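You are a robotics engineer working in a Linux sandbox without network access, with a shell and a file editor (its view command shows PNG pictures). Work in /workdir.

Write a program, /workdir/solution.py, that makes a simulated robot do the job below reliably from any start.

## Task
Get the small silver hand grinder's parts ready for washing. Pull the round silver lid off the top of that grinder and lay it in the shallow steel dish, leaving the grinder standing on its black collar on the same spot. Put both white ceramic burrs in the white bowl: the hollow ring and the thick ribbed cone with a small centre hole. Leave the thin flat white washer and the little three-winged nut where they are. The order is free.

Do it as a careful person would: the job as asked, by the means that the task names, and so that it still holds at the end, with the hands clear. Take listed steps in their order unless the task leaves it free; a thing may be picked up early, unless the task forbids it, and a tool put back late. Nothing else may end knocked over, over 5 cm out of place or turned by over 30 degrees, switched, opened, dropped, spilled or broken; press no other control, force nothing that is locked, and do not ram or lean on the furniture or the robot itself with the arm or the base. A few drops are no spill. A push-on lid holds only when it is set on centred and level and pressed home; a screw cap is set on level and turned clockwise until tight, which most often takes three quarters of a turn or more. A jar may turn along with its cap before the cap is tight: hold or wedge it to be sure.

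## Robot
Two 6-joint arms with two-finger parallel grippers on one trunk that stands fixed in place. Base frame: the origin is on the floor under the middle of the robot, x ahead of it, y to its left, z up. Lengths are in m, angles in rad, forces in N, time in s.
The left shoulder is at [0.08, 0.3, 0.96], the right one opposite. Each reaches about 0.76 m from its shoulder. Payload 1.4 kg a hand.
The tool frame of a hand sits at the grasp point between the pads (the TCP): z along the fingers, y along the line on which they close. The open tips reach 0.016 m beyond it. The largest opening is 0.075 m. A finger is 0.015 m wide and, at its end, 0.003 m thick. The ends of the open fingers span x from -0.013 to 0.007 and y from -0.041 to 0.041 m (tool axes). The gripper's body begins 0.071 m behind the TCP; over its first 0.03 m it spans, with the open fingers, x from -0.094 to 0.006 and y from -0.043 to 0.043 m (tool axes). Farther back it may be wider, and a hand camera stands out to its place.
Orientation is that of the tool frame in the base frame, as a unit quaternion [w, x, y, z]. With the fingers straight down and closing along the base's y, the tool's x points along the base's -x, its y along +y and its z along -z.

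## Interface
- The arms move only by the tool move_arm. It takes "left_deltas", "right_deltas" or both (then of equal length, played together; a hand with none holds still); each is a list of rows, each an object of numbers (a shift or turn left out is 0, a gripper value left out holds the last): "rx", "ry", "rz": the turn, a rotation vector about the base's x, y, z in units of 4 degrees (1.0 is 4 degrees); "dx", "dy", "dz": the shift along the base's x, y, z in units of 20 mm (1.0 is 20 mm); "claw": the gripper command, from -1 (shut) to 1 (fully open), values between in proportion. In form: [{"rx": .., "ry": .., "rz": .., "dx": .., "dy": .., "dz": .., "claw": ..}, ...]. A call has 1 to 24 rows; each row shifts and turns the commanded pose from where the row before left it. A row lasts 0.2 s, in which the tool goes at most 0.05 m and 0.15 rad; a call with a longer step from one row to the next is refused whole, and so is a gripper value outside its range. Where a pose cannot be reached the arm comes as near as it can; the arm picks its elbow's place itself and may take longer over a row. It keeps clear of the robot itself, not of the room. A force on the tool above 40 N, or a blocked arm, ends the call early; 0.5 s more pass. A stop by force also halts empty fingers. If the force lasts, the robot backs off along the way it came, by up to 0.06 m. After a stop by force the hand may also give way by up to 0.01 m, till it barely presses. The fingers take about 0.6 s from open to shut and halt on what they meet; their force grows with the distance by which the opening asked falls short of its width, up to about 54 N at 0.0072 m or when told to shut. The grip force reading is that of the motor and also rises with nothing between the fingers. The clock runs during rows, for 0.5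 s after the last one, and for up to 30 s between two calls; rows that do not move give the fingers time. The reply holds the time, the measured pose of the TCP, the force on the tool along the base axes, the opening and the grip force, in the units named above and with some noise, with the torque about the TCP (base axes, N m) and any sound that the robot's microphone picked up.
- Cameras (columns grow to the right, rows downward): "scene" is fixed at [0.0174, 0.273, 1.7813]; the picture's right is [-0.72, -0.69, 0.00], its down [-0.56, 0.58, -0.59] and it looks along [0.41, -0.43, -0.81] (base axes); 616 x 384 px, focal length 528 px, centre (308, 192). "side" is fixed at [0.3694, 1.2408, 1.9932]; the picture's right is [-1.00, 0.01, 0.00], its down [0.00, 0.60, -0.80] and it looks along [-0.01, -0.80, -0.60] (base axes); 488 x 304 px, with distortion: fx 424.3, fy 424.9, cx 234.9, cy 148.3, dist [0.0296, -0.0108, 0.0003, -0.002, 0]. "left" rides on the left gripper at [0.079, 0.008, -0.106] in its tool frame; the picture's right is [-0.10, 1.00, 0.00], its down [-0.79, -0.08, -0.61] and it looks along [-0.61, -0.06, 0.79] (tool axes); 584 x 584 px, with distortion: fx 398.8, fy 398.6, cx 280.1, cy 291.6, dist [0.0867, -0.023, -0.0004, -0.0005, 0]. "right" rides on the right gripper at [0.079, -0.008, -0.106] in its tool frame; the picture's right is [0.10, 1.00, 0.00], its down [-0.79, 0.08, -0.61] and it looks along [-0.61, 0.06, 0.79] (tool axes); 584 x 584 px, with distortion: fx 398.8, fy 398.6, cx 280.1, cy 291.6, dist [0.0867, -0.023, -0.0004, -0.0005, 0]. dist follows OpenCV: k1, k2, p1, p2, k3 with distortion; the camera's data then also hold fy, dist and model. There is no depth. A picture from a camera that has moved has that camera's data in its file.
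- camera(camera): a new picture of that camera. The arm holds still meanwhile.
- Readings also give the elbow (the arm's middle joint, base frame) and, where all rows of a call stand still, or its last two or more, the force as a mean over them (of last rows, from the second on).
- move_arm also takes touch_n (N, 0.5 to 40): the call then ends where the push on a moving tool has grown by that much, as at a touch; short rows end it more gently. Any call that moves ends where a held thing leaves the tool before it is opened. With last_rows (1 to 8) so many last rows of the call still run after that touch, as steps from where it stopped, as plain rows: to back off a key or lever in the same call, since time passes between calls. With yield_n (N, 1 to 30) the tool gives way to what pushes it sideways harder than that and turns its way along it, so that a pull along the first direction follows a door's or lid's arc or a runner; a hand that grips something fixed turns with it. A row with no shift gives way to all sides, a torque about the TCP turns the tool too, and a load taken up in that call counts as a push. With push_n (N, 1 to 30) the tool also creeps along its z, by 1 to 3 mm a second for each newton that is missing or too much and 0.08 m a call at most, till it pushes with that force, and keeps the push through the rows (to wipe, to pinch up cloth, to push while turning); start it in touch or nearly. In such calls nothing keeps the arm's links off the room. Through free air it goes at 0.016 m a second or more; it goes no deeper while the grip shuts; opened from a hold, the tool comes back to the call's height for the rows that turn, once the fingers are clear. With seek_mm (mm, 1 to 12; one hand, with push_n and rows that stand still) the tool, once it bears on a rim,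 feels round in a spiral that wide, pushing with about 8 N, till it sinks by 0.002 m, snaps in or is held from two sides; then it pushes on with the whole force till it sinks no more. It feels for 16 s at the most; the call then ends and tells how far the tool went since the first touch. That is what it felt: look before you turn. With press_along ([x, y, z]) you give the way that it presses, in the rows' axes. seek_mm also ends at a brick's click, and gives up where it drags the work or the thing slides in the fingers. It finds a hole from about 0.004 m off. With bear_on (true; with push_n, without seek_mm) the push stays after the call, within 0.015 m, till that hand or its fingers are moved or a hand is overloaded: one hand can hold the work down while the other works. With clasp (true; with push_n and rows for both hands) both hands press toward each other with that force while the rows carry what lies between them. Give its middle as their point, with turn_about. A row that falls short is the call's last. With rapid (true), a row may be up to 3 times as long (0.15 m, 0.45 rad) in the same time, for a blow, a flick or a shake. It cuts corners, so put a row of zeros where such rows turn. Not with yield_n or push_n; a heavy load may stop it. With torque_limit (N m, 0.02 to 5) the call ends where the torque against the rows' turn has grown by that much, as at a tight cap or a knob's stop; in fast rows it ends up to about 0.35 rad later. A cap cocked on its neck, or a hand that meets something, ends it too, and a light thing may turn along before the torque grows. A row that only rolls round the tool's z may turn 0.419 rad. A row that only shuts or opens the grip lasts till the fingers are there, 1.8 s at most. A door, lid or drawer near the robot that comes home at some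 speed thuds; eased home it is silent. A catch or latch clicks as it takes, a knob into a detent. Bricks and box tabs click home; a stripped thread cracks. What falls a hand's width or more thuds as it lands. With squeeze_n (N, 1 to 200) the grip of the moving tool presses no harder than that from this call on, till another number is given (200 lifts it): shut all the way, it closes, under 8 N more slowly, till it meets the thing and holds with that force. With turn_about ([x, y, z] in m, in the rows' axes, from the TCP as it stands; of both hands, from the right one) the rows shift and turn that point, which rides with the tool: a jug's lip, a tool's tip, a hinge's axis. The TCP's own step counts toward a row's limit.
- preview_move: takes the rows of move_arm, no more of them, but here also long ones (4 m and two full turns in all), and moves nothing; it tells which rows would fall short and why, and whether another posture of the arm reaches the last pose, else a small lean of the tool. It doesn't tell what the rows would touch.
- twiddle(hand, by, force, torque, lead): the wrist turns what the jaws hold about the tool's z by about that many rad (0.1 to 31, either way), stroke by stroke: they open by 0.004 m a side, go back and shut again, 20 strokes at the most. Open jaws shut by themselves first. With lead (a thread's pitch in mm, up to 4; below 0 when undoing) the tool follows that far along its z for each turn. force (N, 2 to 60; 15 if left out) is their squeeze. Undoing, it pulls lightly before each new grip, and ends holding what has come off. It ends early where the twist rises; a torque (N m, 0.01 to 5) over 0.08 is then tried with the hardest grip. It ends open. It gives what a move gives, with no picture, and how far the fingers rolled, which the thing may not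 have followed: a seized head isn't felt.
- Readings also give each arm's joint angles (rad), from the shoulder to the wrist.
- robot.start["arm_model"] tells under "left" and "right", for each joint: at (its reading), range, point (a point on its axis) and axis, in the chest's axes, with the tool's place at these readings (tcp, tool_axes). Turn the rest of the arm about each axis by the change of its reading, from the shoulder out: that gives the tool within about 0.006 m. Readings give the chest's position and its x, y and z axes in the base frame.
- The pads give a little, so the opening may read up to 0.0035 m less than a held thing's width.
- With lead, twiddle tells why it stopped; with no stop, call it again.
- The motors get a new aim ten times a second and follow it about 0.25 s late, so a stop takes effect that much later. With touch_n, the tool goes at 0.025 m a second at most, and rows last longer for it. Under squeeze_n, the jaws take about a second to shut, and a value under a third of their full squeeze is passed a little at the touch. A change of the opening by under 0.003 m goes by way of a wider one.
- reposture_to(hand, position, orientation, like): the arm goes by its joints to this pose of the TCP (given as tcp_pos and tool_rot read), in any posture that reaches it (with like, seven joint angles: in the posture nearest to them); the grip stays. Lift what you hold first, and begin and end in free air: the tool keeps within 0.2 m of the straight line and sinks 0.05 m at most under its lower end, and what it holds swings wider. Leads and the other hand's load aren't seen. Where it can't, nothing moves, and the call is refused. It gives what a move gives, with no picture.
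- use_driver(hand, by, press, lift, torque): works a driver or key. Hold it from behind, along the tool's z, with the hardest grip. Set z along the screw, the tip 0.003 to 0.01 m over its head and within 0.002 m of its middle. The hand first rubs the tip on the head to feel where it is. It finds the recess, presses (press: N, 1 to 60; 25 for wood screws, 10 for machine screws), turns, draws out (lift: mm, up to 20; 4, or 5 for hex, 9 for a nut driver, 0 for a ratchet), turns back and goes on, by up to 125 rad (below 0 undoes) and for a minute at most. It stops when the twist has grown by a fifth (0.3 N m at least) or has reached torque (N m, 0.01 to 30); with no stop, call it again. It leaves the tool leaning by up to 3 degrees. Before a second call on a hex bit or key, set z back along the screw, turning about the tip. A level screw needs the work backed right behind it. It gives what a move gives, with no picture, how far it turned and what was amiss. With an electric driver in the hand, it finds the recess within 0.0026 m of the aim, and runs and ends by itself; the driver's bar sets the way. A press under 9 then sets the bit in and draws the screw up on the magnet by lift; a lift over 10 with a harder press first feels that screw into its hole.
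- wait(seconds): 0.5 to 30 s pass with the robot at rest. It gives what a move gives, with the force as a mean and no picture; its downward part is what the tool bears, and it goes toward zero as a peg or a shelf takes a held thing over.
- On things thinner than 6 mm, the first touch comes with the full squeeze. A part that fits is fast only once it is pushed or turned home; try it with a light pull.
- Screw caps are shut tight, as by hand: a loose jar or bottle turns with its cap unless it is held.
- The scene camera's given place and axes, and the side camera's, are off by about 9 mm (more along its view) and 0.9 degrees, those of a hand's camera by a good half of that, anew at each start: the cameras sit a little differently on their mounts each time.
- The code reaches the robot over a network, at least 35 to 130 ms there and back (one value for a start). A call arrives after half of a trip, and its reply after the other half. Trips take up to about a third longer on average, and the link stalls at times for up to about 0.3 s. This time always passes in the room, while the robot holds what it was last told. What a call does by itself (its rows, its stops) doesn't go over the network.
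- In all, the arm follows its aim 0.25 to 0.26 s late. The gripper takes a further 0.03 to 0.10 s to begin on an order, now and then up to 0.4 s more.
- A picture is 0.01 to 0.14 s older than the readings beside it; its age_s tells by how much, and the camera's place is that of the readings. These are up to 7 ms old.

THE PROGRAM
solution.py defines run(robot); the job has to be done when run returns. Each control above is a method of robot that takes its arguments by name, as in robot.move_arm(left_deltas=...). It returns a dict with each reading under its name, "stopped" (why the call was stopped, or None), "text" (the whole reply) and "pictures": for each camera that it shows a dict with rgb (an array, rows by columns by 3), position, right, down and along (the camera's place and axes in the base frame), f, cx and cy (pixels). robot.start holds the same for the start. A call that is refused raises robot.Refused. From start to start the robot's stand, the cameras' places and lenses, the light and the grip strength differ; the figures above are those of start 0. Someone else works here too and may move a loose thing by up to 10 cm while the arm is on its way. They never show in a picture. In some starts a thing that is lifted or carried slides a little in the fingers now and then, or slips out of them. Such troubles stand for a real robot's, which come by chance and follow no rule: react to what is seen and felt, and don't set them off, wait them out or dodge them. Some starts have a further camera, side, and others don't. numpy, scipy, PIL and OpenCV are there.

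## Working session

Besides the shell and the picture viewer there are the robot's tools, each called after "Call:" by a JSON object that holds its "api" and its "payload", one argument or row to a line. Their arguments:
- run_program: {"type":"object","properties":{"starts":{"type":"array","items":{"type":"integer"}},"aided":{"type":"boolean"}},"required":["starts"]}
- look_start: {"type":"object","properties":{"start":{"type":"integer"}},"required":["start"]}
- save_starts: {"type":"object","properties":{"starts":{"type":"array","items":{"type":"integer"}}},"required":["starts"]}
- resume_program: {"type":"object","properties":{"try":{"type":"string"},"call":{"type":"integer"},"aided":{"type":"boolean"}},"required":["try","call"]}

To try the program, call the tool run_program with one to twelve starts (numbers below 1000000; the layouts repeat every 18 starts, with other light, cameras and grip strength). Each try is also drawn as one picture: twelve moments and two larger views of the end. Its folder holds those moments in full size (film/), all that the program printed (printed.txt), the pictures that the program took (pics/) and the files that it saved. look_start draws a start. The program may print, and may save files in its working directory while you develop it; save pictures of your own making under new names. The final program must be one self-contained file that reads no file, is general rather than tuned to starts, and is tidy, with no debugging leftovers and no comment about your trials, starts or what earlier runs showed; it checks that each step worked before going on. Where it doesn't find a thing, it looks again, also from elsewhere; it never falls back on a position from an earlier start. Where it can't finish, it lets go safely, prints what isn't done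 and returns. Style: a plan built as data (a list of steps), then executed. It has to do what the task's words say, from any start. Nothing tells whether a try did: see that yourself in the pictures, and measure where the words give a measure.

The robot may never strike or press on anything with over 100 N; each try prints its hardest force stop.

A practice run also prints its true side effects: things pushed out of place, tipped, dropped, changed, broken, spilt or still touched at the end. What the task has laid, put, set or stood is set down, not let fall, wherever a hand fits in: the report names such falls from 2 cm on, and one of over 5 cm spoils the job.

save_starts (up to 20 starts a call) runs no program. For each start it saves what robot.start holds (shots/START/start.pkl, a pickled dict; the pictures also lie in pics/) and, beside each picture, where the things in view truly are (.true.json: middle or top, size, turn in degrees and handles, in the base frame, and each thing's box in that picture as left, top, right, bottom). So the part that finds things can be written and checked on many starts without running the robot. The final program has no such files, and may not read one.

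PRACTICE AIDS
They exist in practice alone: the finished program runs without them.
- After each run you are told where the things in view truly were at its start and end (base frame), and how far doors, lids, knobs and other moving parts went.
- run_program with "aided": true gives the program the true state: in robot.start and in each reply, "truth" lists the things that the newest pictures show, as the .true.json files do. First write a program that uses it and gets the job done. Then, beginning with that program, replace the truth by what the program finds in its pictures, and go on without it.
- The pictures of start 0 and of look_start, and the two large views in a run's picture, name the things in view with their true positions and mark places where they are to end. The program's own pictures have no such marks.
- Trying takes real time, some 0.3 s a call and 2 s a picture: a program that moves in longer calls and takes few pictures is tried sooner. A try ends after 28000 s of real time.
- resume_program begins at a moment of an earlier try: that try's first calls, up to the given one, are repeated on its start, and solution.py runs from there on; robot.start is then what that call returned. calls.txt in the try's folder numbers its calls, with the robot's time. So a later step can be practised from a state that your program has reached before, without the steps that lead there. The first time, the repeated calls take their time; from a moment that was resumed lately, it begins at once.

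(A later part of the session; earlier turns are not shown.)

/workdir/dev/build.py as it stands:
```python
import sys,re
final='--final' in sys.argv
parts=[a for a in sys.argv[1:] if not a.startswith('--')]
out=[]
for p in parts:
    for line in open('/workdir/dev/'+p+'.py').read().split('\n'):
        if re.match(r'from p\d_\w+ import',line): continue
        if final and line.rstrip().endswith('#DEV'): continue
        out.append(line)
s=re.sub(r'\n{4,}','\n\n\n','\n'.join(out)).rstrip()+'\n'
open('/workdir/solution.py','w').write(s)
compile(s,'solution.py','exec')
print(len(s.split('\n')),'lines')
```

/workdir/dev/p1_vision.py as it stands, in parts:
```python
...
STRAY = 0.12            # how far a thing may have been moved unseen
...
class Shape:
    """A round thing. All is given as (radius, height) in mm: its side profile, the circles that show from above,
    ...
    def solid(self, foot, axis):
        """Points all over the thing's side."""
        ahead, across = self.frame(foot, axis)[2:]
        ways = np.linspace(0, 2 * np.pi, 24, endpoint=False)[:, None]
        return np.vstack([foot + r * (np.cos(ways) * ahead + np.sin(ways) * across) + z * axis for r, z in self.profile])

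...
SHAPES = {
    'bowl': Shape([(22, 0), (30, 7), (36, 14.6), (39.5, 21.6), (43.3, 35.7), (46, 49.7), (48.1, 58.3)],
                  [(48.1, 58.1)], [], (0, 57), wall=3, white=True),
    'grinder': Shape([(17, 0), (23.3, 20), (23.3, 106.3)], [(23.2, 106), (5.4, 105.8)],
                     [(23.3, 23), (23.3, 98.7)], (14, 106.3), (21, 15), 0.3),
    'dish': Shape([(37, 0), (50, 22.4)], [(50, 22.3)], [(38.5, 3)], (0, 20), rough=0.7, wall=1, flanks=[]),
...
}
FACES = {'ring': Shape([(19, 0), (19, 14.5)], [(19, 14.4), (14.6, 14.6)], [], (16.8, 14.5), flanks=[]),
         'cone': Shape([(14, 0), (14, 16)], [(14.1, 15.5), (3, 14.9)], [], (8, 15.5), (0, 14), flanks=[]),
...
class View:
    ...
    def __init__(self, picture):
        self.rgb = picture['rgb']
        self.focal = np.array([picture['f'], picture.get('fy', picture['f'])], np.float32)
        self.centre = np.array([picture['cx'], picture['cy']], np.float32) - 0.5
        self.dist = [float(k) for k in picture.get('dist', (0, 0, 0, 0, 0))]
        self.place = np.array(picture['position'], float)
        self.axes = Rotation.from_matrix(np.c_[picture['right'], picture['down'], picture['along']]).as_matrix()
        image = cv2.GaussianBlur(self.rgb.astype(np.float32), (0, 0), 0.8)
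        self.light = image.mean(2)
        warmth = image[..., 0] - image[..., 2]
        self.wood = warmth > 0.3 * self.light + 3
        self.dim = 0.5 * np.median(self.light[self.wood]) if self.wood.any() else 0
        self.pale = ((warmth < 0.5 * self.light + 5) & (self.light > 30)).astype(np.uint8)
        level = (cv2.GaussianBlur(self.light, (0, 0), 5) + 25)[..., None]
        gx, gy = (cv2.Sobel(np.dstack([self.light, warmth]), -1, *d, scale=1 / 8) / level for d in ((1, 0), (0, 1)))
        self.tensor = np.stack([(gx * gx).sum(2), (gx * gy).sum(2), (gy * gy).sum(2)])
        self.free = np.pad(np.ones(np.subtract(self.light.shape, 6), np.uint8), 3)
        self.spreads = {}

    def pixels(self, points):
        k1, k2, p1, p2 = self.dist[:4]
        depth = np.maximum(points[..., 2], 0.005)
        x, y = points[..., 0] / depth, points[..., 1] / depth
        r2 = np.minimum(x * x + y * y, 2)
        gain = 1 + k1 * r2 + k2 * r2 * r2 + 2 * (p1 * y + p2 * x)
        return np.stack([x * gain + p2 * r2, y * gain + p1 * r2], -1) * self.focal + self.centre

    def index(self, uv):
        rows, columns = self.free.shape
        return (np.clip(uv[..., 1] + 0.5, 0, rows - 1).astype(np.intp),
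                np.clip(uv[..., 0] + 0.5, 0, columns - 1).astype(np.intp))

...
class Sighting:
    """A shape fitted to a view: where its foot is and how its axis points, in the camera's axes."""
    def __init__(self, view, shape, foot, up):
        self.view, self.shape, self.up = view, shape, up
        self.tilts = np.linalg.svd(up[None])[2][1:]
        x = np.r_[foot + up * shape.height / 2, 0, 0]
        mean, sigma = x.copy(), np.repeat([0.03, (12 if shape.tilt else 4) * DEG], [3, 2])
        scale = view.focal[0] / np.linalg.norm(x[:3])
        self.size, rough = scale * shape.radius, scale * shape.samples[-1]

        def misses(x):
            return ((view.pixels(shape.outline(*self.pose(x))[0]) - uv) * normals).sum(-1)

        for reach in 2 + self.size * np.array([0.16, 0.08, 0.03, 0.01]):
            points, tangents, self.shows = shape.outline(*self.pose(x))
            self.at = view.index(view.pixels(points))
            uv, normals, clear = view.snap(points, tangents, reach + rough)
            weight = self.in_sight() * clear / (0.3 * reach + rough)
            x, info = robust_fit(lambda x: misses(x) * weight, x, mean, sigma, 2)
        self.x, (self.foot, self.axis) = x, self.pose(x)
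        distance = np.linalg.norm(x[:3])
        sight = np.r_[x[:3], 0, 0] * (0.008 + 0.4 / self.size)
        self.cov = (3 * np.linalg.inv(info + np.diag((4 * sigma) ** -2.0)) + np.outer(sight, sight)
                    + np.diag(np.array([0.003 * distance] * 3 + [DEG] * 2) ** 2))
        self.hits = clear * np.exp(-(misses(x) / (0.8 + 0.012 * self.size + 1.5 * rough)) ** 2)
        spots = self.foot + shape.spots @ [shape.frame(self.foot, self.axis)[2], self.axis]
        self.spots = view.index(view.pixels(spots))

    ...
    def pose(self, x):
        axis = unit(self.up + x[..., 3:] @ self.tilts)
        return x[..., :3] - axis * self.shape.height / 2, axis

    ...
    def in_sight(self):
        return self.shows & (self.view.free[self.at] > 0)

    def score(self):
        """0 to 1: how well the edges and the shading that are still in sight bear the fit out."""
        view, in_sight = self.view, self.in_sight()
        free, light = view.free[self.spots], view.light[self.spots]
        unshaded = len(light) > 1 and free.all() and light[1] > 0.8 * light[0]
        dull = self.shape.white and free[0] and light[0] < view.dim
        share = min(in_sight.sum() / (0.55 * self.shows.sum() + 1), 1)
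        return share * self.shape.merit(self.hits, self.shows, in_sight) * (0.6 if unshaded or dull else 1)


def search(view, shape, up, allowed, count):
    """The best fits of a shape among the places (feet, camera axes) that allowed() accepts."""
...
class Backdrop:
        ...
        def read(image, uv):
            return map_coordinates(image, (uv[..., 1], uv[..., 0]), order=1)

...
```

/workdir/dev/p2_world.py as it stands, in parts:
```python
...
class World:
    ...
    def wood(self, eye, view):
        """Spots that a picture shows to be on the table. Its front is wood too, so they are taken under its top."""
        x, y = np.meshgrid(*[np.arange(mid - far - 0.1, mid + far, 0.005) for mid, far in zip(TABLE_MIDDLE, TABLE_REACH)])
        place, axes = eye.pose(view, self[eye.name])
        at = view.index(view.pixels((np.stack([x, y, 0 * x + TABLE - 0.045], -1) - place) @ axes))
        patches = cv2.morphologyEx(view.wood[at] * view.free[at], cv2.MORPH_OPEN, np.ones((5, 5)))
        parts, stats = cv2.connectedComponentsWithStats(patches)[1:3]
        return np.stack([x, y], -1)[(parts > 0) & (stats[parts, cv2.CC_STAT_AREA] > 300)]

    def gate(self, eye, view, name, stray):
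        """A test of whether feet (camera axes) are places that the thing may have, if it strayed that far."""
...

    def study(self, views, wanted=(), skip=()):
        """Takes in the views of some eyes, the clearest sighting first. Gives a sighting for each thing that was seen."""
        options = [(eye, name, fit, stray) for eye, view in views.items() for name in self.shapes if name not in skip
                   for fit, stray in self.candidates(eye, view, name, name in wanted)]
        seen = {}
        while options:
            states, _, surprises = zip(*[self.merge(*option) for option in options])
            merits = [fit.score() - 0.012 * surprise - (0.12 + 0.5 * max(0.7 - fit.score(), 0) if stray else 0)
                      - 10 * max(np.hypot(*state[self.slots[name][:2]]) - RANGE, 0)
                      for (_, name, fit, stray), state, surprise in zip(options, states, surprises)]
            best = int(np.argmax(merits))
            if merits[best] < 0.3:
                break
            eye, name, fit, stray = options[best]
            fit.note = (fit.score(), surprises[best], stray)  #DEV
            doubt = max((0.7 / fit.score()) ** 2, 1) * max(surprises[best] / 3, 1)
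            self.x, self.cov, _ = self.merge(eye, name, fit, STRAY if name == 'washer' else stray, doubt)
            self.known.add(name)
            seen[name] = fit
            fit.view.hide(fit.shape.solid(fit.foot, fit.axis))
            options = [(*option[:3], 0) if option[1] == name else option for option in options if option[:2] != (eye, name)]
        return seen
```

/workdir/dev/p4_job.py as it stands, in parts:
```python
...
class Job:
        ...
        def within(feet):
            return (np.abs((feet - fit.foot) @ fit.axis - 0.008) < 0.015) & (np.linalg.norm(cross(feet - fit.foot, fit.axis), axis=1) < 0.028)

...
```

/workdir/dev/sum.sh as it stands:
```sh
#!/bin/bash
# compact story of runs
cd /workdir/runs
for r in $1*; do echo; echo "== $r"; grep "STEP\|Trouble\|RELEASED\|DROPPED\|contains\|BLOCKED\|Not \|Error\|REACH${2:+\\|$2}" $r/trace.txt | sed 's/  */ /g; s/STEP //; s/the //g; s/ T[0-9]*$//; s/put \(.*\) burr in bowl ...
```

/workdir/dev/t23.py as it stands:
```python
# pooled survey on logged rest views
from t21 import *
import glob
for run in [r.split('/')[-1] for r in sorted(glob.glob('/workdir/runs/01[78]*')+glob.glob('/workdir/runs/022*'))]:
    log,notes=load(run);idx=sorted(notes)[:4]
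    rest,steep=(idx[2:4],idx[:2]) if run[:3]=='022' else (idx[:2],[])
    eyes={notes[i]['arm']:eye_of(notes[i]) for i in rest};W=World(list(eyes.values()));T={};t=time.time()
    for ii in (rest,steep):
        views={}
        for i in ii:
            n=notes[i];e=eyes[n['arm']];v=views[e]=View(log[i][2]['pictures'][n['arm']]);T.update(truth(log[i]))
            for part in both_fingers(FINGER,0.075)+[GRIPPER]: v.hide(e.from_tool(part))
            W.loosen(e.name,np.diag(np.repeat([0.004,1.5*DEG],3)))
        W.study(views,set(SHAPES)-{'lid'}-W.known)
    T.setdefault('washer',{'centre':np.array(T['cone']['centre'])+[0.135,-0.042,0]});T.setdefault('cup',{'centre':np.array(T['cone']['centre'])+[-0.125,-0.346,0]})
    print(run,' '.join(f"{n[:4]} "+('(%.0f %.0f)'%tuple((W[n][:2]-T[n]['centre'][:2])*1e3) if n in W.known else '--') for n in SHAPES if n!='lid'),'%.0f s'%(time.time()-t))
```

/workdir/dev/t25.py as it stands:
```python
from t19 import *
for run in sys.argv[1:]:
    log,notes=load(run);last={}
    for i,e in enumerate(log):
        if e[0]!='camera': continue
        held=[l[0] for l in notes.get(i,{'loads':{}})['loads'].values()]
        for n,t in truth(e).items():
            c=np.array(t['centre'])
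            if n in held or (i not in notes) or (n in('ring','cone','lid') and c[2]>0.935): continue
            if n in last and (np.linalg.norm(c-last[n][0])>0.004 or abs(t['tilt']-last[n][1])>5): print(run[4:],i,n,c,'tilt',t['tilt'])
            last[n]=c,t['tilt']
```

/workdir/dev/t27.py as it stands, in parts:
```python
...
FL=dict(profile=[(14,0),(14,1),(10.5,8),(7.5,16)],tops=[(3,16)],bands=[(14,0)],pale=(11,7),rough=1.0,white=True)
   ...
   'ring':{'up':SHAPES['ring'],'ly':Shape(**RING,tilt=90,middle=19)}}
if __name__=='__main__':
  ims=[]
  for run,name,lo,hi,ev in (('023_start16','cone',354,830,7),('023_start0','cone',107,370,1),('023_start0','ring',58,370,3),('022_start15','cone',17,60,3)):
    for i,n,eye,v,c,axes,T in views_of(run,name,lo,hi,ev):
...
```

View /workdir/dev/z.png

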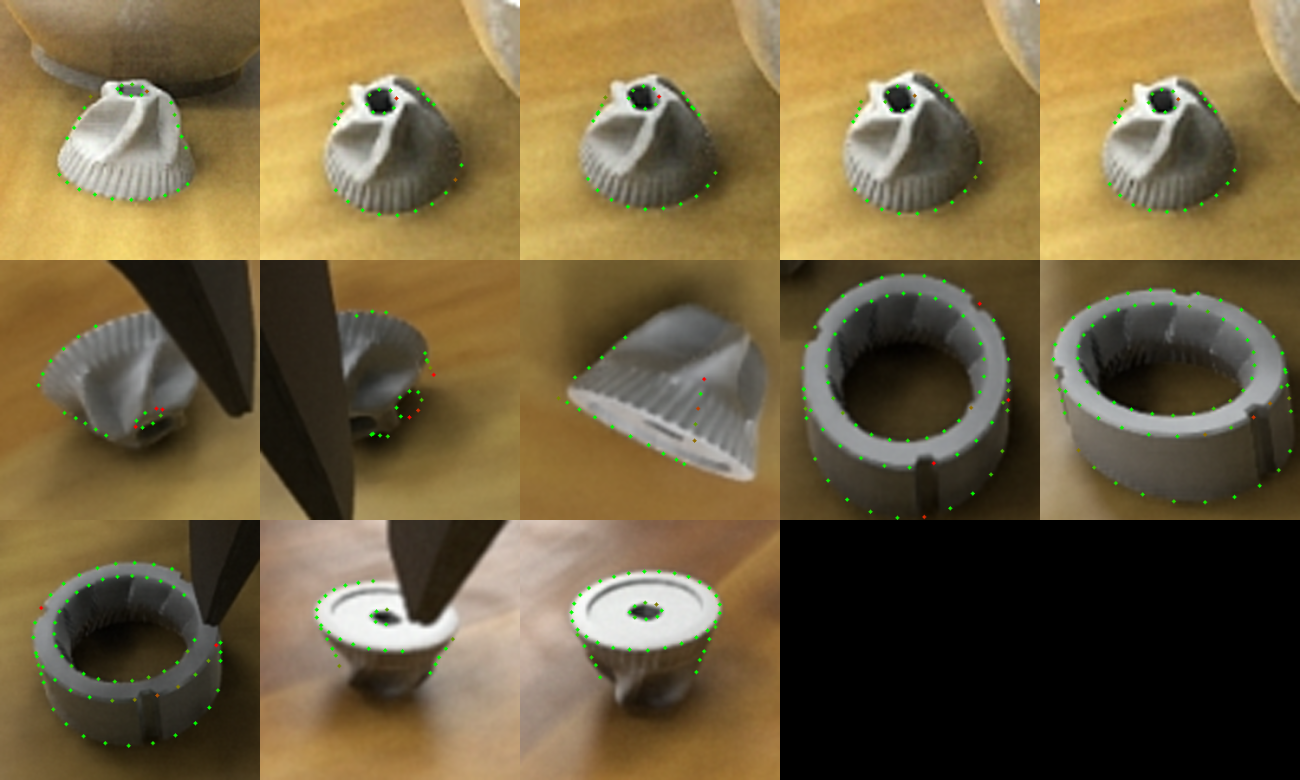

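```bash
cd /workdir/dev; python3 - <<'E'
s=open('p1_vision.py').read()
s=s.replace('''        self.wood = warmth > 0.3 * self.light + 3
''','''        self.hue = warmth / (self.light + 10)
        self.wood = self.hue > 0.3
''')
s=s.replace('''        share = min(in_sight.sum() / (0.55 * self.shows.sum() + 1), 1)
''','''        share = min(in_sight.sum() / (0.55 * self.shows.sum() + 1), 1) * (self.standout() if self.shape.tilt else 1)
''')
s=s.replace('''    def score(self):
''','''    def standout(self):
        """The share of the outline that has something paler inside than outside."""
        view, middle = self.view, self.view.pixels(self.x[:3])
        rim = view.pixels(self.shape.solid(self.foot, self.axis)) - middle
        rim = rim[ConvexHull(rim).vertices]
        inner, outer = (view.index(middle + share * rim) for share in (0.8, 1.2))
        return ((view.hue[outer] - view.hue[inner] > 0.12) + 0.6 * (view.free[outer] == 0)).clip(0, 1).mean()

    def score(self):
''')
open('p1_vision.py','w').write(s)
s=open('t27.py').read()
a=s.index("P={");b=s.index("if __name__")
s=s[:a]+'''LA=dict(profile=[(7.5, 0), (10.5, 7.5), (14, 15), (14, 16)],tops=[(14.1, 15.5)],bands=[(7,0)],pale=(5,12),rough=1.0,white=True)
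LB=dict(profile=[(14,0),(14,1),(10.5,8),(7.5,16)],tops=[],bands=[(14,0),(-6.5,16)],pale=(5,4),rough=1.0,white=True)
P={'cone':{'up':SHAPES['cone'],'flip':Shape(**FL),'lyA':Shape(**LA,tilt=70,middle=10.5),'lyB':Shape(**dict(FL,tops=[(6.8,16)]),tilt=110,middle=10.5),'lyC':Shape(**FL,tilt=110,middle=10.5)}}
'''+s[b:].replace(",('023_start0','ring',58,370,3)","").replace("830,7","830,14")
open('t27.py','w').write(s)
E
python3 t27.py
```

```text
start16 646 180 up -- x0.35 1s | flip -- x0.41 0s | lyA -- x0.45 5s | lyB -- x0.49 3s | lyC -- x0.42 3s
start16 716 180 up 0.35 (-32 -5 21) x0.41 0s | flip 0.91 (-5 -7 5) x0.37 0s | lyA 0.84 (7 -8 -11) x0.19 4s | lyB 0.64 (-30 -4 25) x0.12 3s | lyC 0.89 (-28 -5 22) x0.09 4s
start16 773 180 up 0.32 (-22 -8 9) x0.37 0s | flip 0.93 (-3 -10 2) x0.41 0s | lyA 0.84 (8 -11 -12) x0.19 4s | lyB 0.56 (-15 -8 6) x0.13 3s | lyC 0.68 (-17 -9 9) x0.11 4s
start0 320 70 up 0.51 (-15 2 3) x0.44 1s | flip -- x0.68 0s | lyA 0.73 (11 2 -14) x0.43 4s | lyB 0.60 (13 0 -20) x0.33 4s | lyC 0.67 (5 0 -13) x0.51 4s
start0 322 70 up -- x0.37 1s | flip -- x0.60 0s | lyA 0.48 (25 1 -20) x0.47 5s | lyB 0.33 (30 3 -31) x0.22 5s | lyC 0.41 (4 -1 -12) x0.38 4s
start0 344 70 up 0.47 (-7 19 20) x0.27 0s | flip 0.65 (8 34 -21) x0.65 0s | lyA 0.82 (-15 15 39) x0.62 3s | lyB 0.43 (1 32 -16) x0.41 2s | lyC 0.53 (9 33 -21) x0.56 2s
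start15 19 0 up 0.87 (1 1 -0) x0.34 0s | flip -- x0.57 0s | lyA -- x0.50 4s | lyB 0.54 (5 -3 -4) x0.40 3s | lyC 0.56 (8 -6 -6) x0.50 3s
start15 43 0 up 0.95 (0 0 -1) x0.00 0s | flip 0.58 (24 -32 -15) x0.60 0s | lyA 0.47 (14 -13 -9) x0.41 4s | lyB 0.74 (2 -2 -5) x0.31 3s | lyC 0.77 (3 -3 -5) x0.22 3s
```

View /workdir/dev/z.png

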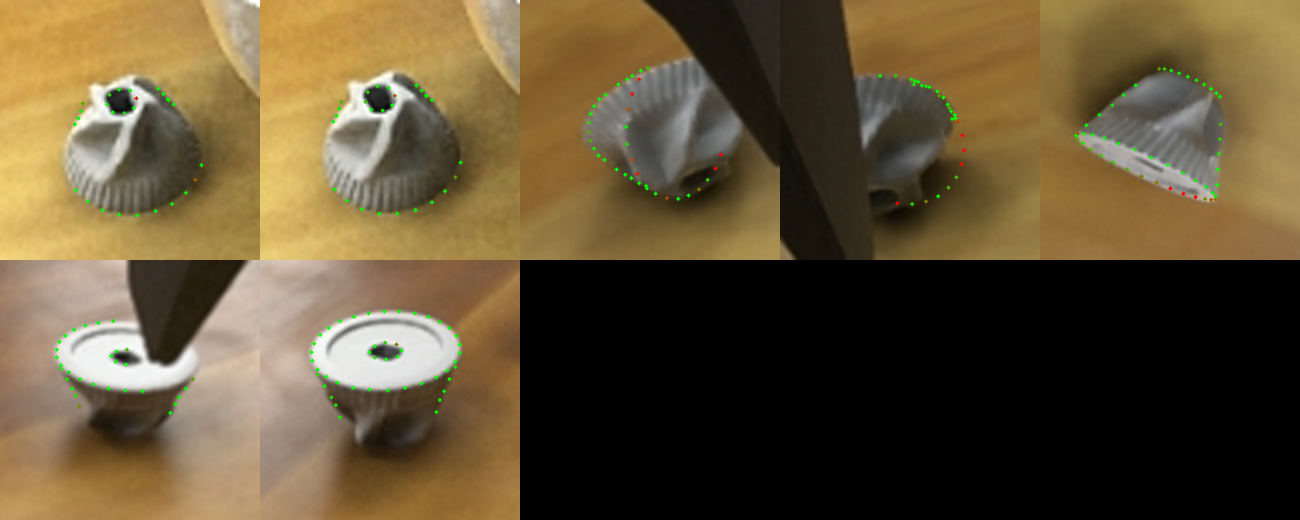

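```bash
cd /workdir/dev; python3 - <<'E'
s=open('p1_vision.py').read()
s=s.replace('''FACES = {''','''FLIPPED_CONE = [(14, 0), (14, 1), (10.5, 8), (7.5, 16)], [(3, 16)], [(14, 0)], (11, 7)
POSTURES = {    # how else a thing may look after a fall
    'cone': [Shape(*FLIPPED_CONE, rough=1, white=True), Shape(*FLIPPED_CONE, rough=1, white=True, tilt=110, middle=10.5),
             Shape([(7.5, 0), (10.5, 7.5), (14, 15), (14, 16)], [(14.1, 15.5)], [(7, 0)], (5, 12), rough=1, white=True, tilt=70, middle=10.5)],
    'lid': [Shape([(23.5, 0), (23.5, 7.7), (20, 7.8), (20, 13.4)], [(23.3, 7.7), (20, 13.4)], [(23.5, 0)], (22, 7.7), flanks=[])],
}
FACES = {''')
s=s.replace("sight = np.r_[x[:3], 0, 0] * (0.008 + 0.4 / self.size)","sight = np.r_[x[:3], 0, 0] * ((0.06 if shape.tilt else 0.008) + 0.4 / self.size)")
open('p1_vision.py','w').write(s)
s=open('p2_world.py').read()
a=s.index("        place, axes = eye.pose(view, self[eye.name])\n        shape, up, fits"); b=s.index("    def study(")
s=s[:a]+'''        def within(stray, count):
            shapes = [shape] + (POSTURES.get(name, []) if name in self.fallen else [])
            return [fit for each in shapes for fit in search(view, each, up, self.gate(eye, view, name, stray), count)]

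        if name in self.fallen and not wanted:
            return []
        place, axes = eye.pose(view, self[eye.name])
        shape, up, fits, in_sight = self.shapes[name], axes[2], [], 0
        if name in self.known:
            foot = (self[name] - place) @ axes
            in_sight = view.free[view.index(view.pixels(shape.solid(foot, up)))].mean()
            fits = ([Sighting(view, shape, foot, up)] if in_sight > 0.2 else []) + within(0, 3)
        options = list(product(fits, (0, STRAY)))
        if max([fit.score() for fit in fits], default=0) < (0.65 if wanted else 0.45 if in_sight > 0.5 else 0):
            options += [(fit, STRAY) for fit in within(STRAY, 5)]
        return options

'''+s[b:]
open('p2_world.py','w').write(s)
E
python3 t23.py 2>&1 | tail -7; : > drop.txt; python3 build.py p1_vision p2_world p3_arm p4_job logger
```

```text
018_start5 bowl (1 -2) grin (0 -1) dish (0 -2) cup -- ring (2 -1) cone (2 -1) wash (30 -22) 13 s
022_start1 bowl (0 -6) grin (-2 -6) dish (-5 -5) cup (-8 -2) ring (1 -4) cone (1 -6) wash (-1 -6) 14 s
022_start12 bowl (2 -2) grin (-0 -2) dish (-1 -1) cup (-3 1) ring (3 -0) cone (2 -2) wash (2 -0) 12 s
022_start14 bowl (-0 -1) grin (-1 1) dish (-1 -0) cup (0 1) ring (-1 2) cone (-0 0) wash (0 1) 14 s
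022_start15 bowl (2 -3) grin (1 -2) dish (-0 -3) cup (-1 -4) ring (2 -1) cone (2 -1) wash (0 -0) 12 s
022_start16 bowl (1 0) grin (1 -1) dish (-0 -2) cup (1 -1) ring (0 0) cone (1 -1) wash (4 -1) 11 s
022_start17 bowl (-0 1) grin (-0 2) dish (0 1) cup (2 1) ring (-0 2) cone (-0 2) wash (0 4) 12 s
1584 lines
```

Call:
{"api": "run_program", "payload": {
  "starts": [18,19,20,21,22,23,24,25],
  "aided": true
}}

```text
start 18: the program ran to its end; ended at 417 s after 265 calls; force stops 0; side effects: none; picture: runs/026_start18/film.png
truly, at the start (base frame, m): small coffee grinder middle [0.53, -0.07, 0.961], turned 90.0 degrees; small grinder cone burr middle [0.54, 0.05, 0.908], turned 90.0 degrees; white cupping bowl middle [0.43, 0.03, 0.929], turned 90.0 degrees; small grinder ring burr middle [0.5, 0.13, 0.907], turned 90.0 degrees; dark roast jar lid middle [0.4, -0.64, 0.996], turned 90.0 degrees; dark roast jar middle [0.4, -0.64, 0.947], turned 90.0 degrees; small grinder catch cup middle [0.415, -0.296, 0.926], turned 90.0 degrees; plunger middle [0.449, 0.605, 1.023], turned 110.0 degrees; coffee press middle [0.44, 0.63, 0.986], turned 110.0 degrees; light roast jar lid middle [0.44, -0.75, 0.996], turned 90.0 degrees; steel parts dish middle [0.46, -0.19, 0.912], turned 90.0 degrees; light roast jar middle [0.44, -0.75, 0.947], turned 90.0 degrees; small grinder lid middle [0.53, -0.07, 1.0], turned 90.0 degrees
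truly, at the end (base frame, m): small coffee grinder middle [0.529, -0.067, 0.961], turned 96.0 degrees; small grinder cone burr middle [0.432, 0.032, 0.915], turned 129.0 degrees; white cupping bowl middle [0.43, 0.03, 0.929], turned 90.0 degrees; small grinder ring burr middle [0.432, 0.032, 0.914], turned 72.0 degrees; small grinder catch cup middle [0.415, -0.296, 0.926], turned 90.0 degrees; small grinder lid middle [0.467, -0.183, 0.913], turned 0.0 degrees; steel parts dish middle [0.461, -0.19, 0.912], turned 90.0 degrees; plunger middle [0.449, 0.605, 1.023], turned 110.0 degrees; dark roast jar lid middle [0.4, -0.64, 0.996], turned 90.0 degrees; small grinder click washer middle [0.675, 0.008, 0.902], turned 105.0 degrees; coffee press middle [0.44, 0.63, 0.986], turned 110.0 degrees; dark roast jar middle [0.4, -0.64, 0.947], turned 90.0 degrees; small grinder crank knob middle [0.748, -0.169, 0.923], turned to -0.0 degrees (shut 0.0, open 360.0)
truly, parts that move: small grinder crank knob turns from 0 (shut) to 360 (open) degrees: -0 at the start, -0 to -0 on the way, -0 at the end; small grinder shaft turns from 0 (shut) to 360 (open) degrees: -0 at the start, -0.7 to 0.1 on the way, -0.7 at the end; tall grinder crank knob turns from 0 (shut) to 360 (open) degrees: 0 at the start, 0 to 0 on the way, 0 at the end

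start 19: the program ran to its end; ended at 336 s after 218 calls; force stops 0; side effects: none; picture: runs/026_start19/film.png
truly, at the start (base frame, m): small coffee grinder middle [0.63, -0.07, 0.961], turned 90.0 degrees; small grinder cone burr middle [0.64, 0.05, 0.908], turned 90.0 degrees; white cupping bowl middle [0.53, 0.03, 0.929], turned 90.0 degrees; small grinder ring burr middle [0.6, 0.13, 0.907], turned 90.0 degrees; small grinder catch cup middle [0.515, -0.296, 0.926], turned 90.0 degrees; steel parts dish middle [0.56, -0.19, 0.912], turned 90.0 degrees; dark roast jar middle [0.5, -0.64, 0.947], turned 90.0 degrees; coffee press middle [0.54, 0.63, 0.986], turned 110.0 degrees; dark roast jar lid middle [0.5, -0.64, 0.996], turned 90.0 degrees; small grinder lid middle [0.63, -0.07, 1.0], turned 90.0 degrees; plunger middle [0.549, 0.605, 1.023], turned 110.0 degrees
truly, at the end (base frame, m): small coffee grinder middle [0.63, -0.07, 0.961], turned 90.0 degrees; small grinder cone burr middle [0.533, 0.028, 0.915], turned 76.0 degrees; white cupping bowl middle [0.53, 0.03, 0.929], turned 90.0 degrees; small grinder ring burr middle [0.533, 0.029, 0.914], turned 82.0 degrees; small grinder catch cup middle [0.515, -0.296, 0.926], turned 90.0 degrees; small grinder lid middle [0.558, -0.19, 0.913], turned -54.0 degrees; steel parts dish middle [0.56, -0.19, 0.912], turned 90.0 degrees; plunger middle [0.549, 0.605, 1.023], turned 110.0 degrees; dark roast jar lid middle [0.5, -0.64, 0.996], turned 90.0 degrees
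truly, parts that move: small grinder crank knob turns from 0 (shut) to 360 (open) degrees: -0 at the start, -0 to -0 on the way, -0 at the end; small grinder shaft turns from 0 (shut) to 360 (open) degrees: -0 at the start, -0.1 to -0 on the way, -0 at the end; tall grinder crank knob turns from 0 (shut) to 360 (open) degrees: 0 at the start, 0 to 0 on the way, 0 at the end

start 20: the program ran to its end; ended at 615 s after 378 calls; force stops 0; side effects: none; picture: runs/026_start20/film.png
truly, at the start (base frame, m): small coffee grinder middle [0.58, -0.07, 0.961], turned 90.0 degrees; small grinder cone burr middle [0.59, 0.05, 0.908], turned 90.0 degrees; white cupping bowl middle [0.48, 0.03, 0.929], turned 90.0 degrees; small grinder ring burr middle [0.55, 0.13, 0.907], turned 90.0 degrees; small grinder catch cup middle [0.465, -0.296, 0.926], turned 90.0 degrees; steel parts dish middle [0.51, -0.19, 0.912], turned 90.0 degrees; dark roast jar middle [0.45, -0.64, 0.947], turned 90.0 degrees; small grinder lid middle [0.58, -0.07, 1.0], turned 90.0 degrees; coffee press middle [0.49, 0.63, 0.986], turned 110.0 degrees; dark roast jar lid middle [0.45, -0.64, 0.996], turned 90.0 degrees; plunger middle [0.499, 0.605, 1.023], turned 110.0 degrees
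truly, at the end (base frame, m): small coffee grinder middle [0.582, -0.066, 0.961], turned 89.0 degrees; small grinder cone burr middle [0.479, 0.032, 0.915], turned 133.0 degrees; white cupping bowl middle [0.48, 0.03, 0.929], turned 90.0 degrees; small grinder ring burr middle [0.477, 0.032, 0.914], turned 77.0 degrees; small grinder catch cup middle [0.465, -0.296, 0.926], turned 90.0 degrees; small grinder lid middle [0.512, -0.189, 0.913], turned 2.0 degrees; steel parts dish middle [0.511, -0.19, 0.912], turned 90.0 degrees; plunger middle [0.499, 0.605, 1.023], turned 110.0 degrees; dark roast jar lid middle [0.45, -0.64, 0.996], turned 90.0 degrees; coffee press middle [0.49, 0.63, 0.986], turned 110.0 degrees
truly, parts that move: small grinder crank knob turns from 0 (shut) to 360 (open) degrees: -0 at the start, -0 to -0 on the way, -0 at the end; small grinder shaft turns from 0 (shut) to 360 (open) degrees: -0 at the start, -0.4 to -0 on the way, -0.3 at the end; tall grinder crank knob turns from 0 (shut) to 360 (open) degrees: 0 at the start, 0 to 0 on the way, 0 at the end

start 21: the program ran to its end; ended at 272 s after 157 calls; force stops 0; side effects: none; picture: runs/026_start21/film.png
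truly, at the start (base frame, m): small coffee grinder middle [0.53, -0.07, 0.961], turned 90.0 degrees; small grinder cone burr middle [0.54, 0.05, 0.908], turned 90.0 degrees; white cupping bowl middle [0.43, 0.03, 0.929], turned 90.0 degrees; small grinder ring burr middle [0.5, 0.13, 0.907], turned 90.0 degrees; dark roast jar lid middle [0.4, -0.64, 0.996], turned 90.0 degrees; dark roast jar middle [0.4, -0.64, 0.947], turned 90.0 degrees; small grinder catch cup middle [0.415, -0.296, 0.926], turned 90.0 degrees; plunger middle [0.449, 0.605, 1.023], turned 110.0 degrees; coffee press middle [0.44, 0.63, 0.986], turned 110.0 degrees; steel parts dish middle [0.46, -0.19, 0.912], turned 90.0 degrees; small grinder lid middle [0.53, -0.07, 1.0], turned 90.0 degrees
truly, at the end (base frame, m): small coffee grinder middle [0.534, -0.07, 0.961], turned 91.0 degrees; small grinder cone burr middle [0.428, 0.031, 0.915], turned 75.0 degrees; white cupping bowl middle [0.43, 0.03, 0.929], turned 90.0 degrees; small grinder ring burr middle [0.428, 0.032, 0.914], turned 76.0 degrees; small grinder catch cup middle [0.415, -0.296, 0.926], turned 90.0 degrees; small grinder lid middle [0.46, -0.186, 0.913], turned -1.0 degrees; steel parts dish middle [0.461, -0.19, 0.912], turned 90.0 degrees; plunger middle [0.449, 0.605, 1.023], turned 110.0 degrees; coffee press middle [0.44, 0.63, 0.986], turned 110.0 degrees; dark roast jar lid middle [0.4, -0.64, 0.996], turned 90.0 degrees; small grinder crank knob middle [0.748, -0.169, 0.923], turned to -0.0 degrees (shut 0.0, open 360.0); dark roast jar middle [0.4, -0.64, 0.947], turned 90.0 degrees
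truly, parts that move: small grinder crank knob turns from 0 (shut) to 360 (open) degrees: -0 at the start, -0 to -0 on the way, -0 at the end; small grinder shaft turns from 0 (shut) to 360 (open) degrees: -0 at the start, -0 to 4.4 on the way, 4.4 at the end; tall grinder crank knob turns from 0 (shut) to 360 (open) degrees: 0 at the start, 0 to 0 on the way, 0 at the end

start 22: the program ran to its end; ended at 367 s after 220 calls; force stops 0; side effects: none; picture: runs/026_start22/film.png
truly, at the start (base frame, m): small coffee grinder middle [0.63, -0.07, 0.961], turned 90.0 degrees; small grinder cone burr middle [0.64, 0.05, 0.908], turned 90.0 degrees; white cupping bowl middle [0.53, 0.03, 0.929], turned 90.0 degrees; small grinder ring burr middle [0.6, 0.13, 0.907], turned 90.0 degrees; small grinder catch cup middle [0.515, -0.296, 0.926], turned 90.0 degrees; steel parts dish middle [0.56, -0.19, 0.912], turned 90.0 degrees; dark roast jar middle [0.5, -0.64, 0.947], turned 90.0 degrees; coffee press middle [0.54, 0.63, 0.986], turned 110.0 degrees; dark roast jar lid middle [0.5, -0.64, 0.996], turned 90.0 degrees; small grinder lid middle [0.63, -0.07, 1.0], turned 90.0 degrees; plunger middle [0.549, 0.605, 1.023], turned 110.0 degrees
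truly, at the end (base frame, m): small coffee grinder middle [0.628, -0.069, 0.961], turned 90.0 degrees; small grinder cone burr middle [0.526, 0.032, 0.915], turned 118.0 degrees; white cupping bowl middle [0.529, 0.03, 0.929], turned 90.0 degrees; small grinder ring burr middle [0.526, 0.032, 0.914], turned 83.0 degrees; small grinder catch cup middle [0.515, -0.296, 0.926], turned 90.0 degrees; small grinder lid middle [0.563, -0.192, 0.913], turned -52.0 degrees; steel parts dish middle [0.56, -0.19, 0.912], turned 90.0 degrees; plunger middle [0.549, 0.605, 1.023], turned 110.0 degrees; dark roast jar lid middle [0.5, -0.64, 0.996], turned 90.0 degrees
truly, parts that move: small grinder crank knob turns from 0 (shut) to 360 (open) degrees: -0 at the start, -0 to -0 on the way, -0 at the end; small grinder shaft turns from 0 (shut) to 360 (open) degrees: -0 at the start, -1.7 to -0 on the way, -1.7 at the end; tall grinder crank knob turns from 0 (shut) to 360 (open) degrees: 0 at the start, 0 to 0 on the way, 0 at the end

start 23: the program ran to its end; ended at 399 s after 261 calls; force stops 0; side effects: none; picture: runs/026_start23/film.png
truly, at the start (base frame, m): small coffee grinder middle [0.58, -0.07, 0.961], turned 90.0 degrees; small grinder cone burr middle [0.59, 0.05, 0.908], turned 90.0 degrees; white cupping bowl middle [0.48, 0.03, 0.929], turned 90.0 degrees; small grinder ring burr middle [0.55, 0.13, 0.907], turned 90.0 degrees; small grinder catch cup middle [0.465, -0.296, 0.926], turned 90.0 degrees; steel parts dish middle [0.51, -0.19, 0.912], turned 90.0 degrees; dark roast jar middle [0.45, -0.64, 0.947], turned 90.0 degrees; small grinder lid middle [0.58, -0.07, 1.0], turned 90.0 degrees; coffee press middle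 [0.49, 0.63, 0.986], turned 110.0 degrees; dark roast jar lid middle [0.45, -0.64, 0.996], turned 90.0 degrees; plunger middle [0.499, 0.605, 1.023], turned 110.0 degrees
truly, at the end (base frame, m): small coffee grinder middle [0.581, -0.067, 0.961], turned 90.0 degrees; small grinder cone burr middle [0.479, 0.03, 0.915], turned 124.0 degrees; white cupping bowl middle [0.48, 0.03, 0.929], turned 90.0 degrees; small grinder ring burr middle [0.48, 0.03, 0.914], turned 83.0 degrees; small grinder catch cup middle [0.465, -0.296, 0.926], turned 90.0 degrees; small grinder lid middle [0.507, -0.193, 0.913], turned -53.0 degrees; steel parts dish middle [0.51, -0.191, 0.912], turned 89.0 degrees; plunger middle [0.499, 0.605, 1.023], turned 110.0 degrees; dark roast jar lid middle [0.45, -0.64, 0.996], turned 90.0 degrees; coffee press middle [0.49, 0.63, 0.986], turned 110.0 degrees; dark roast jar middle [0.45, -0.64, 0.947], turned 90.0 degrees
truly, parts that move: small grinder crank knob turns from 0 (shut) to 360 (open) degrees: -0 at the start, -0 to -0 on the way, -0 at the end; small grinder shaft turns from 0 (shut) to 360 (open) degrees: -0 at the start, -0.8 to -0 on the way, -0.7 at the end; tall grinder crank knob turns from 0 (shut) to 360 (open) degrees: 0 at the start, 0 to 0 on the way, 0 at the end

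start 24: the program ran to its end; ended at 248 s after 153 calls; force stops 0; side effects: none; picture: runs/026_start24/film.png
truly, at the start (base frame, m): small coffee grinder middle [0.53, -0.07, 0.961], turned 90.0 degrees; small grinder cone burr middle [0.54, 0.05, 0.908], turned 90.0 degrees; white cupping bowl middle [0.43, 0.03, 0.929], turned 90.0 degrees; small grinder ring burr middle [0.5, 0.13, 0.907], turned 90.0 degrees; dark roast jar lid middle [0.4, -0.64, 0.996], turned 90.0 degrees; dark roast jar middle [0.4, -0.64, 0.947], turned 90.0 degrees; small grinder catch cup middle [0.415, -0.296, 0.926], turned 90.0 degrees; plunger middle [0.449, 0.605, 1.023], turned 110.0 degrees; coffee press middle [0.44, 0.63, 0.986], turned 110.0 degrees; light roast jar lid middle [0.44, -0.75, 0.996], turned 90.0 degrees; light roast jar middle [0.44, -0.75, 0.947], turned 90.0 degrees; steel parts dish middle [0.46, -0.19, 0.912], turned 90.0 degrees; small grinder lid middle [0.53, -0.07, 1.0], turned 90.0 degrees
truly, at the end (base frame, m): small coffee grinder middle [0.53, -0.07, 0.961], turned 90.0 degrees; small grinder cone burr middle [0.427, 0.03, 0.915], turned 76.0 degrees; white cupping bowl middle [0.43, 0.03, 0.929], turned 90.0 degrees; small grinder ring burr middle [0.427, 0.03, 0.914], turned 75.0 degrees; small grinder catch cup middle [0.415, -0.296, 0.926], turned 90.0 degrees; small grinder lid middle [0.461, -0.189, 0.913], turned 1.0 degrees; steel parts dish middle [0.46, -0.19, 0.912], turned 90.0 degrees; plunger middle [0.449, 0.605, 1.023], turned 110.0 degrees; dark roast jar lid middle [0.4, -0.64, 0.996], turned 90.0 degrees; coffee press middle [0.44, 0.63, 0.986], turned 110.0 degrees; small grinder click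 washer middle [0.675, 0.008, 0.902], turned 105.0 degrees; small grinder crank knob middle [0.748, -0.169, 0.923], turned to -0.0 degrees (shut 0.0, open 360.0); dark roast jar middle [0.4, -0.64, 0.947], turned 90.0 degrees
truly, parts that move: small grinder crank knob turns from 0 (shut) to 360 (open) degrees: -0 at the start, -0 to -0 on the way, -0 at the end; small grinder shaft turns from 0 (shut) to 360 (open) degrees: -0 at the start, -0 to -0 on the way, -0 at the end; tall grinder crank knob turns from 0 (shut) to 360 (open) degrees: 0 at the start, 0 to 0 on the way, 0 at the end

start 25: the program ran to its end; ended at 354 s after 231 calls; force stops 0; side effects: none; picture: runs/026_start25/film.png
truly, at the start (base frame, m): small coffee grinder middle [0.63, -0.07, 0.961], turned 90.0 degrees; small grinder cone burr middle [0.64, 0.05, 0.908], turned 90.0 degrees; white cupping bowl middle [0.53, 0.03, 0.929], turned 90.0 degrees; small grinder ring burr middle [0.6, 0.13, 0.907], turned 90.0 degrees; small grinder catch cup middle [0.515, -0.296, 0.926], turned 90.0 degrees; steel parts dish middle [0.56, -0.19, 0.912], turned 90.0 degrees; dark roast jar middle [0.5, -0.64, 0.947], turned 90.0 degrees; coffee press middle [0.54, 0.63, 0.986], turned 110.0 degrees; dark roast jar lid middle [0.5, -0.64, 0.996], turned 90.0 degrees; small grinder lid middle [0.63, -0.07, 1.0], turned 90.0 degrees; plunger middle [0.549, 0.605, 1.023], turned 110.0 degrees
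truly, at the end (base frame, m): small coffee grinder middle [0.63, -0.068, 0.961], turned 90.0 degrees; small grinder cone burr middle [0.533, 0.028, 0.915], turned 80.0 degrees; white cupping bowl middle [0.53, 0.03, 0.929], turned 90.0 degrees; small grinder ring burr middle [0.534, 0.028, 0.914], turned 84.0 degrees; small grinder catch cup middle [0.515, -0.296, 0.926], turned 90.0 degrees; small grinder lid middle [0.564, -0.189, 0.913], turned -60.0 degrees; steel parts dish middle [0.56, -0.19, 0.912], turned 90.0 degrees; plunger middle [0.549, 0.605, 1.023], turned 110.0 degrees
truly, parts that move: small grinder crank knob turns from 0 (shut) to 360 (open) degrees: -0 at the start, -0 to -0 on the way, -0 at the end; small grinder shaft turns from 0 (shut) to 360 (open) degrees: -0 at the start, -1.5 to -0 on the way, -1.4 at the end; tall grinder crank knob turns from 0 (shut) to 360 (open) degrees: 0 at the start, 0 to 0 on the way, 0 at the end
```

```bash
cd /workdir/dev; ./sum.sh 026 '' 80; python3 t25.py 026_start18 2>&1 | tail -3
```

```text
== 026_start18
 0 find things| 14 RING| 26 Trouble: left arm was stopped ( 7 (left hand): held thing left tool| 27 Trouble: ring has slipped from left hand.| 31 RING| 33 contains ring [0.21, 0.21, 0.17, 0.14]| 64 contains ring [0.79, 0.35, 0.35, 0.31]| 64 CONE|108 contains cone [0.74, 0.2, 0.16, 0.16]|108 hold grinder|126 pull lid off|186 Trouble: lid does not come off.|190 pull lid off|224 lay lid in dish|234 contains lid [0.79, 0.2, 0.15, 0.11]|234 bring grinder back|248 stand grinder on its spot|260 RELEASED 1 [-1.5 3.8 -0. 0.3 0.5 -0.1] jump [ 0.6 -1.8 0.8 0. -0. -0. ]|
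== 026_start19
 0 find things| 14 RING| 45 contains ring [0.63, 0.39, 0.35, 0.34]| 45 CONE| 70 contains cone [0.55, 0.53, 0.15, 0.15]| 70 hold grinder| 85 BLOCKED| 88 pull lid off|152 REACH( 8: joint 4 at its end ; short by 0.011 m and 0.0 rad)']|154 lay lid in dish|164 contains lid [0.41, 0.17, 0.15, 0.15]|164 Trouble: lid is not to be seen in dish.|168 bring grinder back|186 BLOCKED|193 stand grinder on its spot|208 RELEASED 0 [ 0.3 -0.2 -0. -0.1 -0.2 0.1] jump [ 1.4 0.1 1.2 0.2 -0.1 -0.1]|210 lay lid in dish|212 contains lid [0.51, 0.42, 0.39, 0.25]|
== 026_start20
 0 find things| 14 RING| 35 contains ring [0.61, 0.39, 0.27, 0.24]| 35 CONE| 64 contains cone [0.5, 0.19, 0.19, 0.15]| 64 hold grinder| 78 pull lid off|158 Trouble: lid does not come off.|160 REACH( 8: joint 4 at its end ; short by 0.011 m and 0.0 rad)']|163 pull lid off|221 Trouble: lid does not come off.|223 REACH( 8: joint 4 at its end ; short by 0.009 m and 0.0 rad)']|226 bring grinder back|252 stand grinder on its spot|259 RELEASED 0 [-1. 1.5 0.3 0.2 -0.1 0.4] jump [ 0.7 -0.6 1.5 0.1 0. 0. ]|261 hold grinder|271 pull lid off|276 BLOCKED|324 Trouble: lid is still on grinder.|325 pull lid off|329 lay lid in dish|350 contains lid [0.67, 0.37, 0.24, 0.18]|350 bring grinder back|364 stand grinder on its spot|373 RELEASED 0 [ 2.8 1.2 -0.2 -0. -0.4 0.1] jump [-0.9 -1.1 1.2 0.1 -0.1 0.2]|
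== 026_start21
 0 find things| 14 RING| 35 contains ring [0.8, 0.36, 0.35, 0.32]| 35 CONE| 60 contains cone [0.54, 0.37, 0.21, 0.2]| 60 hold grinder| 69 pull lid off|104 lay lid in dish|122 contains lid [0.64, 0.57, 0.21, 0.12]|122 bring grinder back|132 BLOCKED|141 BLOCKED|143 stand grinder on its spot|151 RELEASED 0 [ 3.9 -0.4 -0. 0.2 -0.4 1.5] jump [ 1.4 -1.5 0.8 0.1 -0.2 0. ]|
== 026_start22
 0 find things| 14 RING| 38 contains ring [0.76, 0.33, 0.28, 0.21]| 38 CONE| 63 contains cone [0.51, 0.44, 0.17, 0.15]| 63 hold grinder| 75 pull lid off|145 lay lid in dish|155 contains lid [0.28, 0.26, 0.22, 0.1]|155 Trouble: lid is not to be seen in dish.|159 bring grinder back|171 stand grinder on its spot|184 RELEASED 0 [-1.9 1.1 -0. 0.1 0.4 -0.1] jump [ 0.7 0.1 1. -0. -0.1 0.1]|186 lay lid in dish|188 contains lid [0.38, 0.38, 0.35, 0.22]|220 Not confirmed: that lid is where it belongs.|
== 026_start23
 0 find things| 14 RING| 40 contains ring [0.78, 0.37, 0.37, 0.32]| 40 CONE| 71 contains cone [0.9, 0.79, 0.18, 0.16]| 71 hold grinder| 86 pull lid off|159 Trouble: lid does not come off.|161 REACH( 7: joint 4 at its end ; short by 0.009 m and 0.0 rad)']|164 pull lid off|217 lay lid in dish|227 contains lid [0.6, 0.38, 0.29, 0.17]|227 bring grinder back|248 stand grinder on its spot|256 RELEASED 0 [ 0.9 2.7 -0. -0. -0.1 0.6] jump [ 1.2 -0.2 0.5 0. -0.1 -0.1]|
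== 026_start24
 0 find things| 14 RING| 36 contains ring [0.83, 0.4, 0.33, 0.3]| 36 CONE| 65 contains cone [0.72, 0.5, 0.28, 0.19]| 65 hold grinder| 80 pull lid off|115 lay lid in dish|125 contains lid [0.46, 0.44, 0.33, 0.16]|125 Trouble: lid is not to be seen in dish.|129 bring grinder back|135 stand grinder on its spot|143 RELEASED 0 [ 0.1 0.9 0.1 0.3 -0.4 0.3] jump [-1.5 0.2 -0.1 0. 0.4 -0.1]|145 lay lid in dish|147 contains lid [0.61, 0.44, 0.17, 0.16]|
== 026_start25
 0 find things| 14 RING| 46 contains ring [0.69, 0.45, 0.42, 0.25]| 46 CONE| 80 contains cone [0.82, 0.8, 0.21, 0.17]| 80 hold grinder| 99 pull lid off|172 REACH( 3: joint 4 at its end ; short by 0.01 m and 0.0 rad)']|174 lay lid in dish|184 contains lid [0.46, 0.45, 0.14, 0.14]|184 Trouble: lid is not to be seen in dish.|188 bring grinder back|208 stand grinder on its spot|219 RELEASED 0 [-0.1 1.9 0. -0.1 0. 0.2] jump [ 0.6 -0.2 2.6 0.1 0.1 0.2]|221 lay lid in dish|223 contains lid [0.6, 0.19, 0.18, 0.17]|
start18 31 ring [0.47  0.165 0.907] tilt 0
start18 64 ring [0.433 0.031 0.914] tilt 0
start18 108 cone [0.432 0.032 0.915] tilt 0
```

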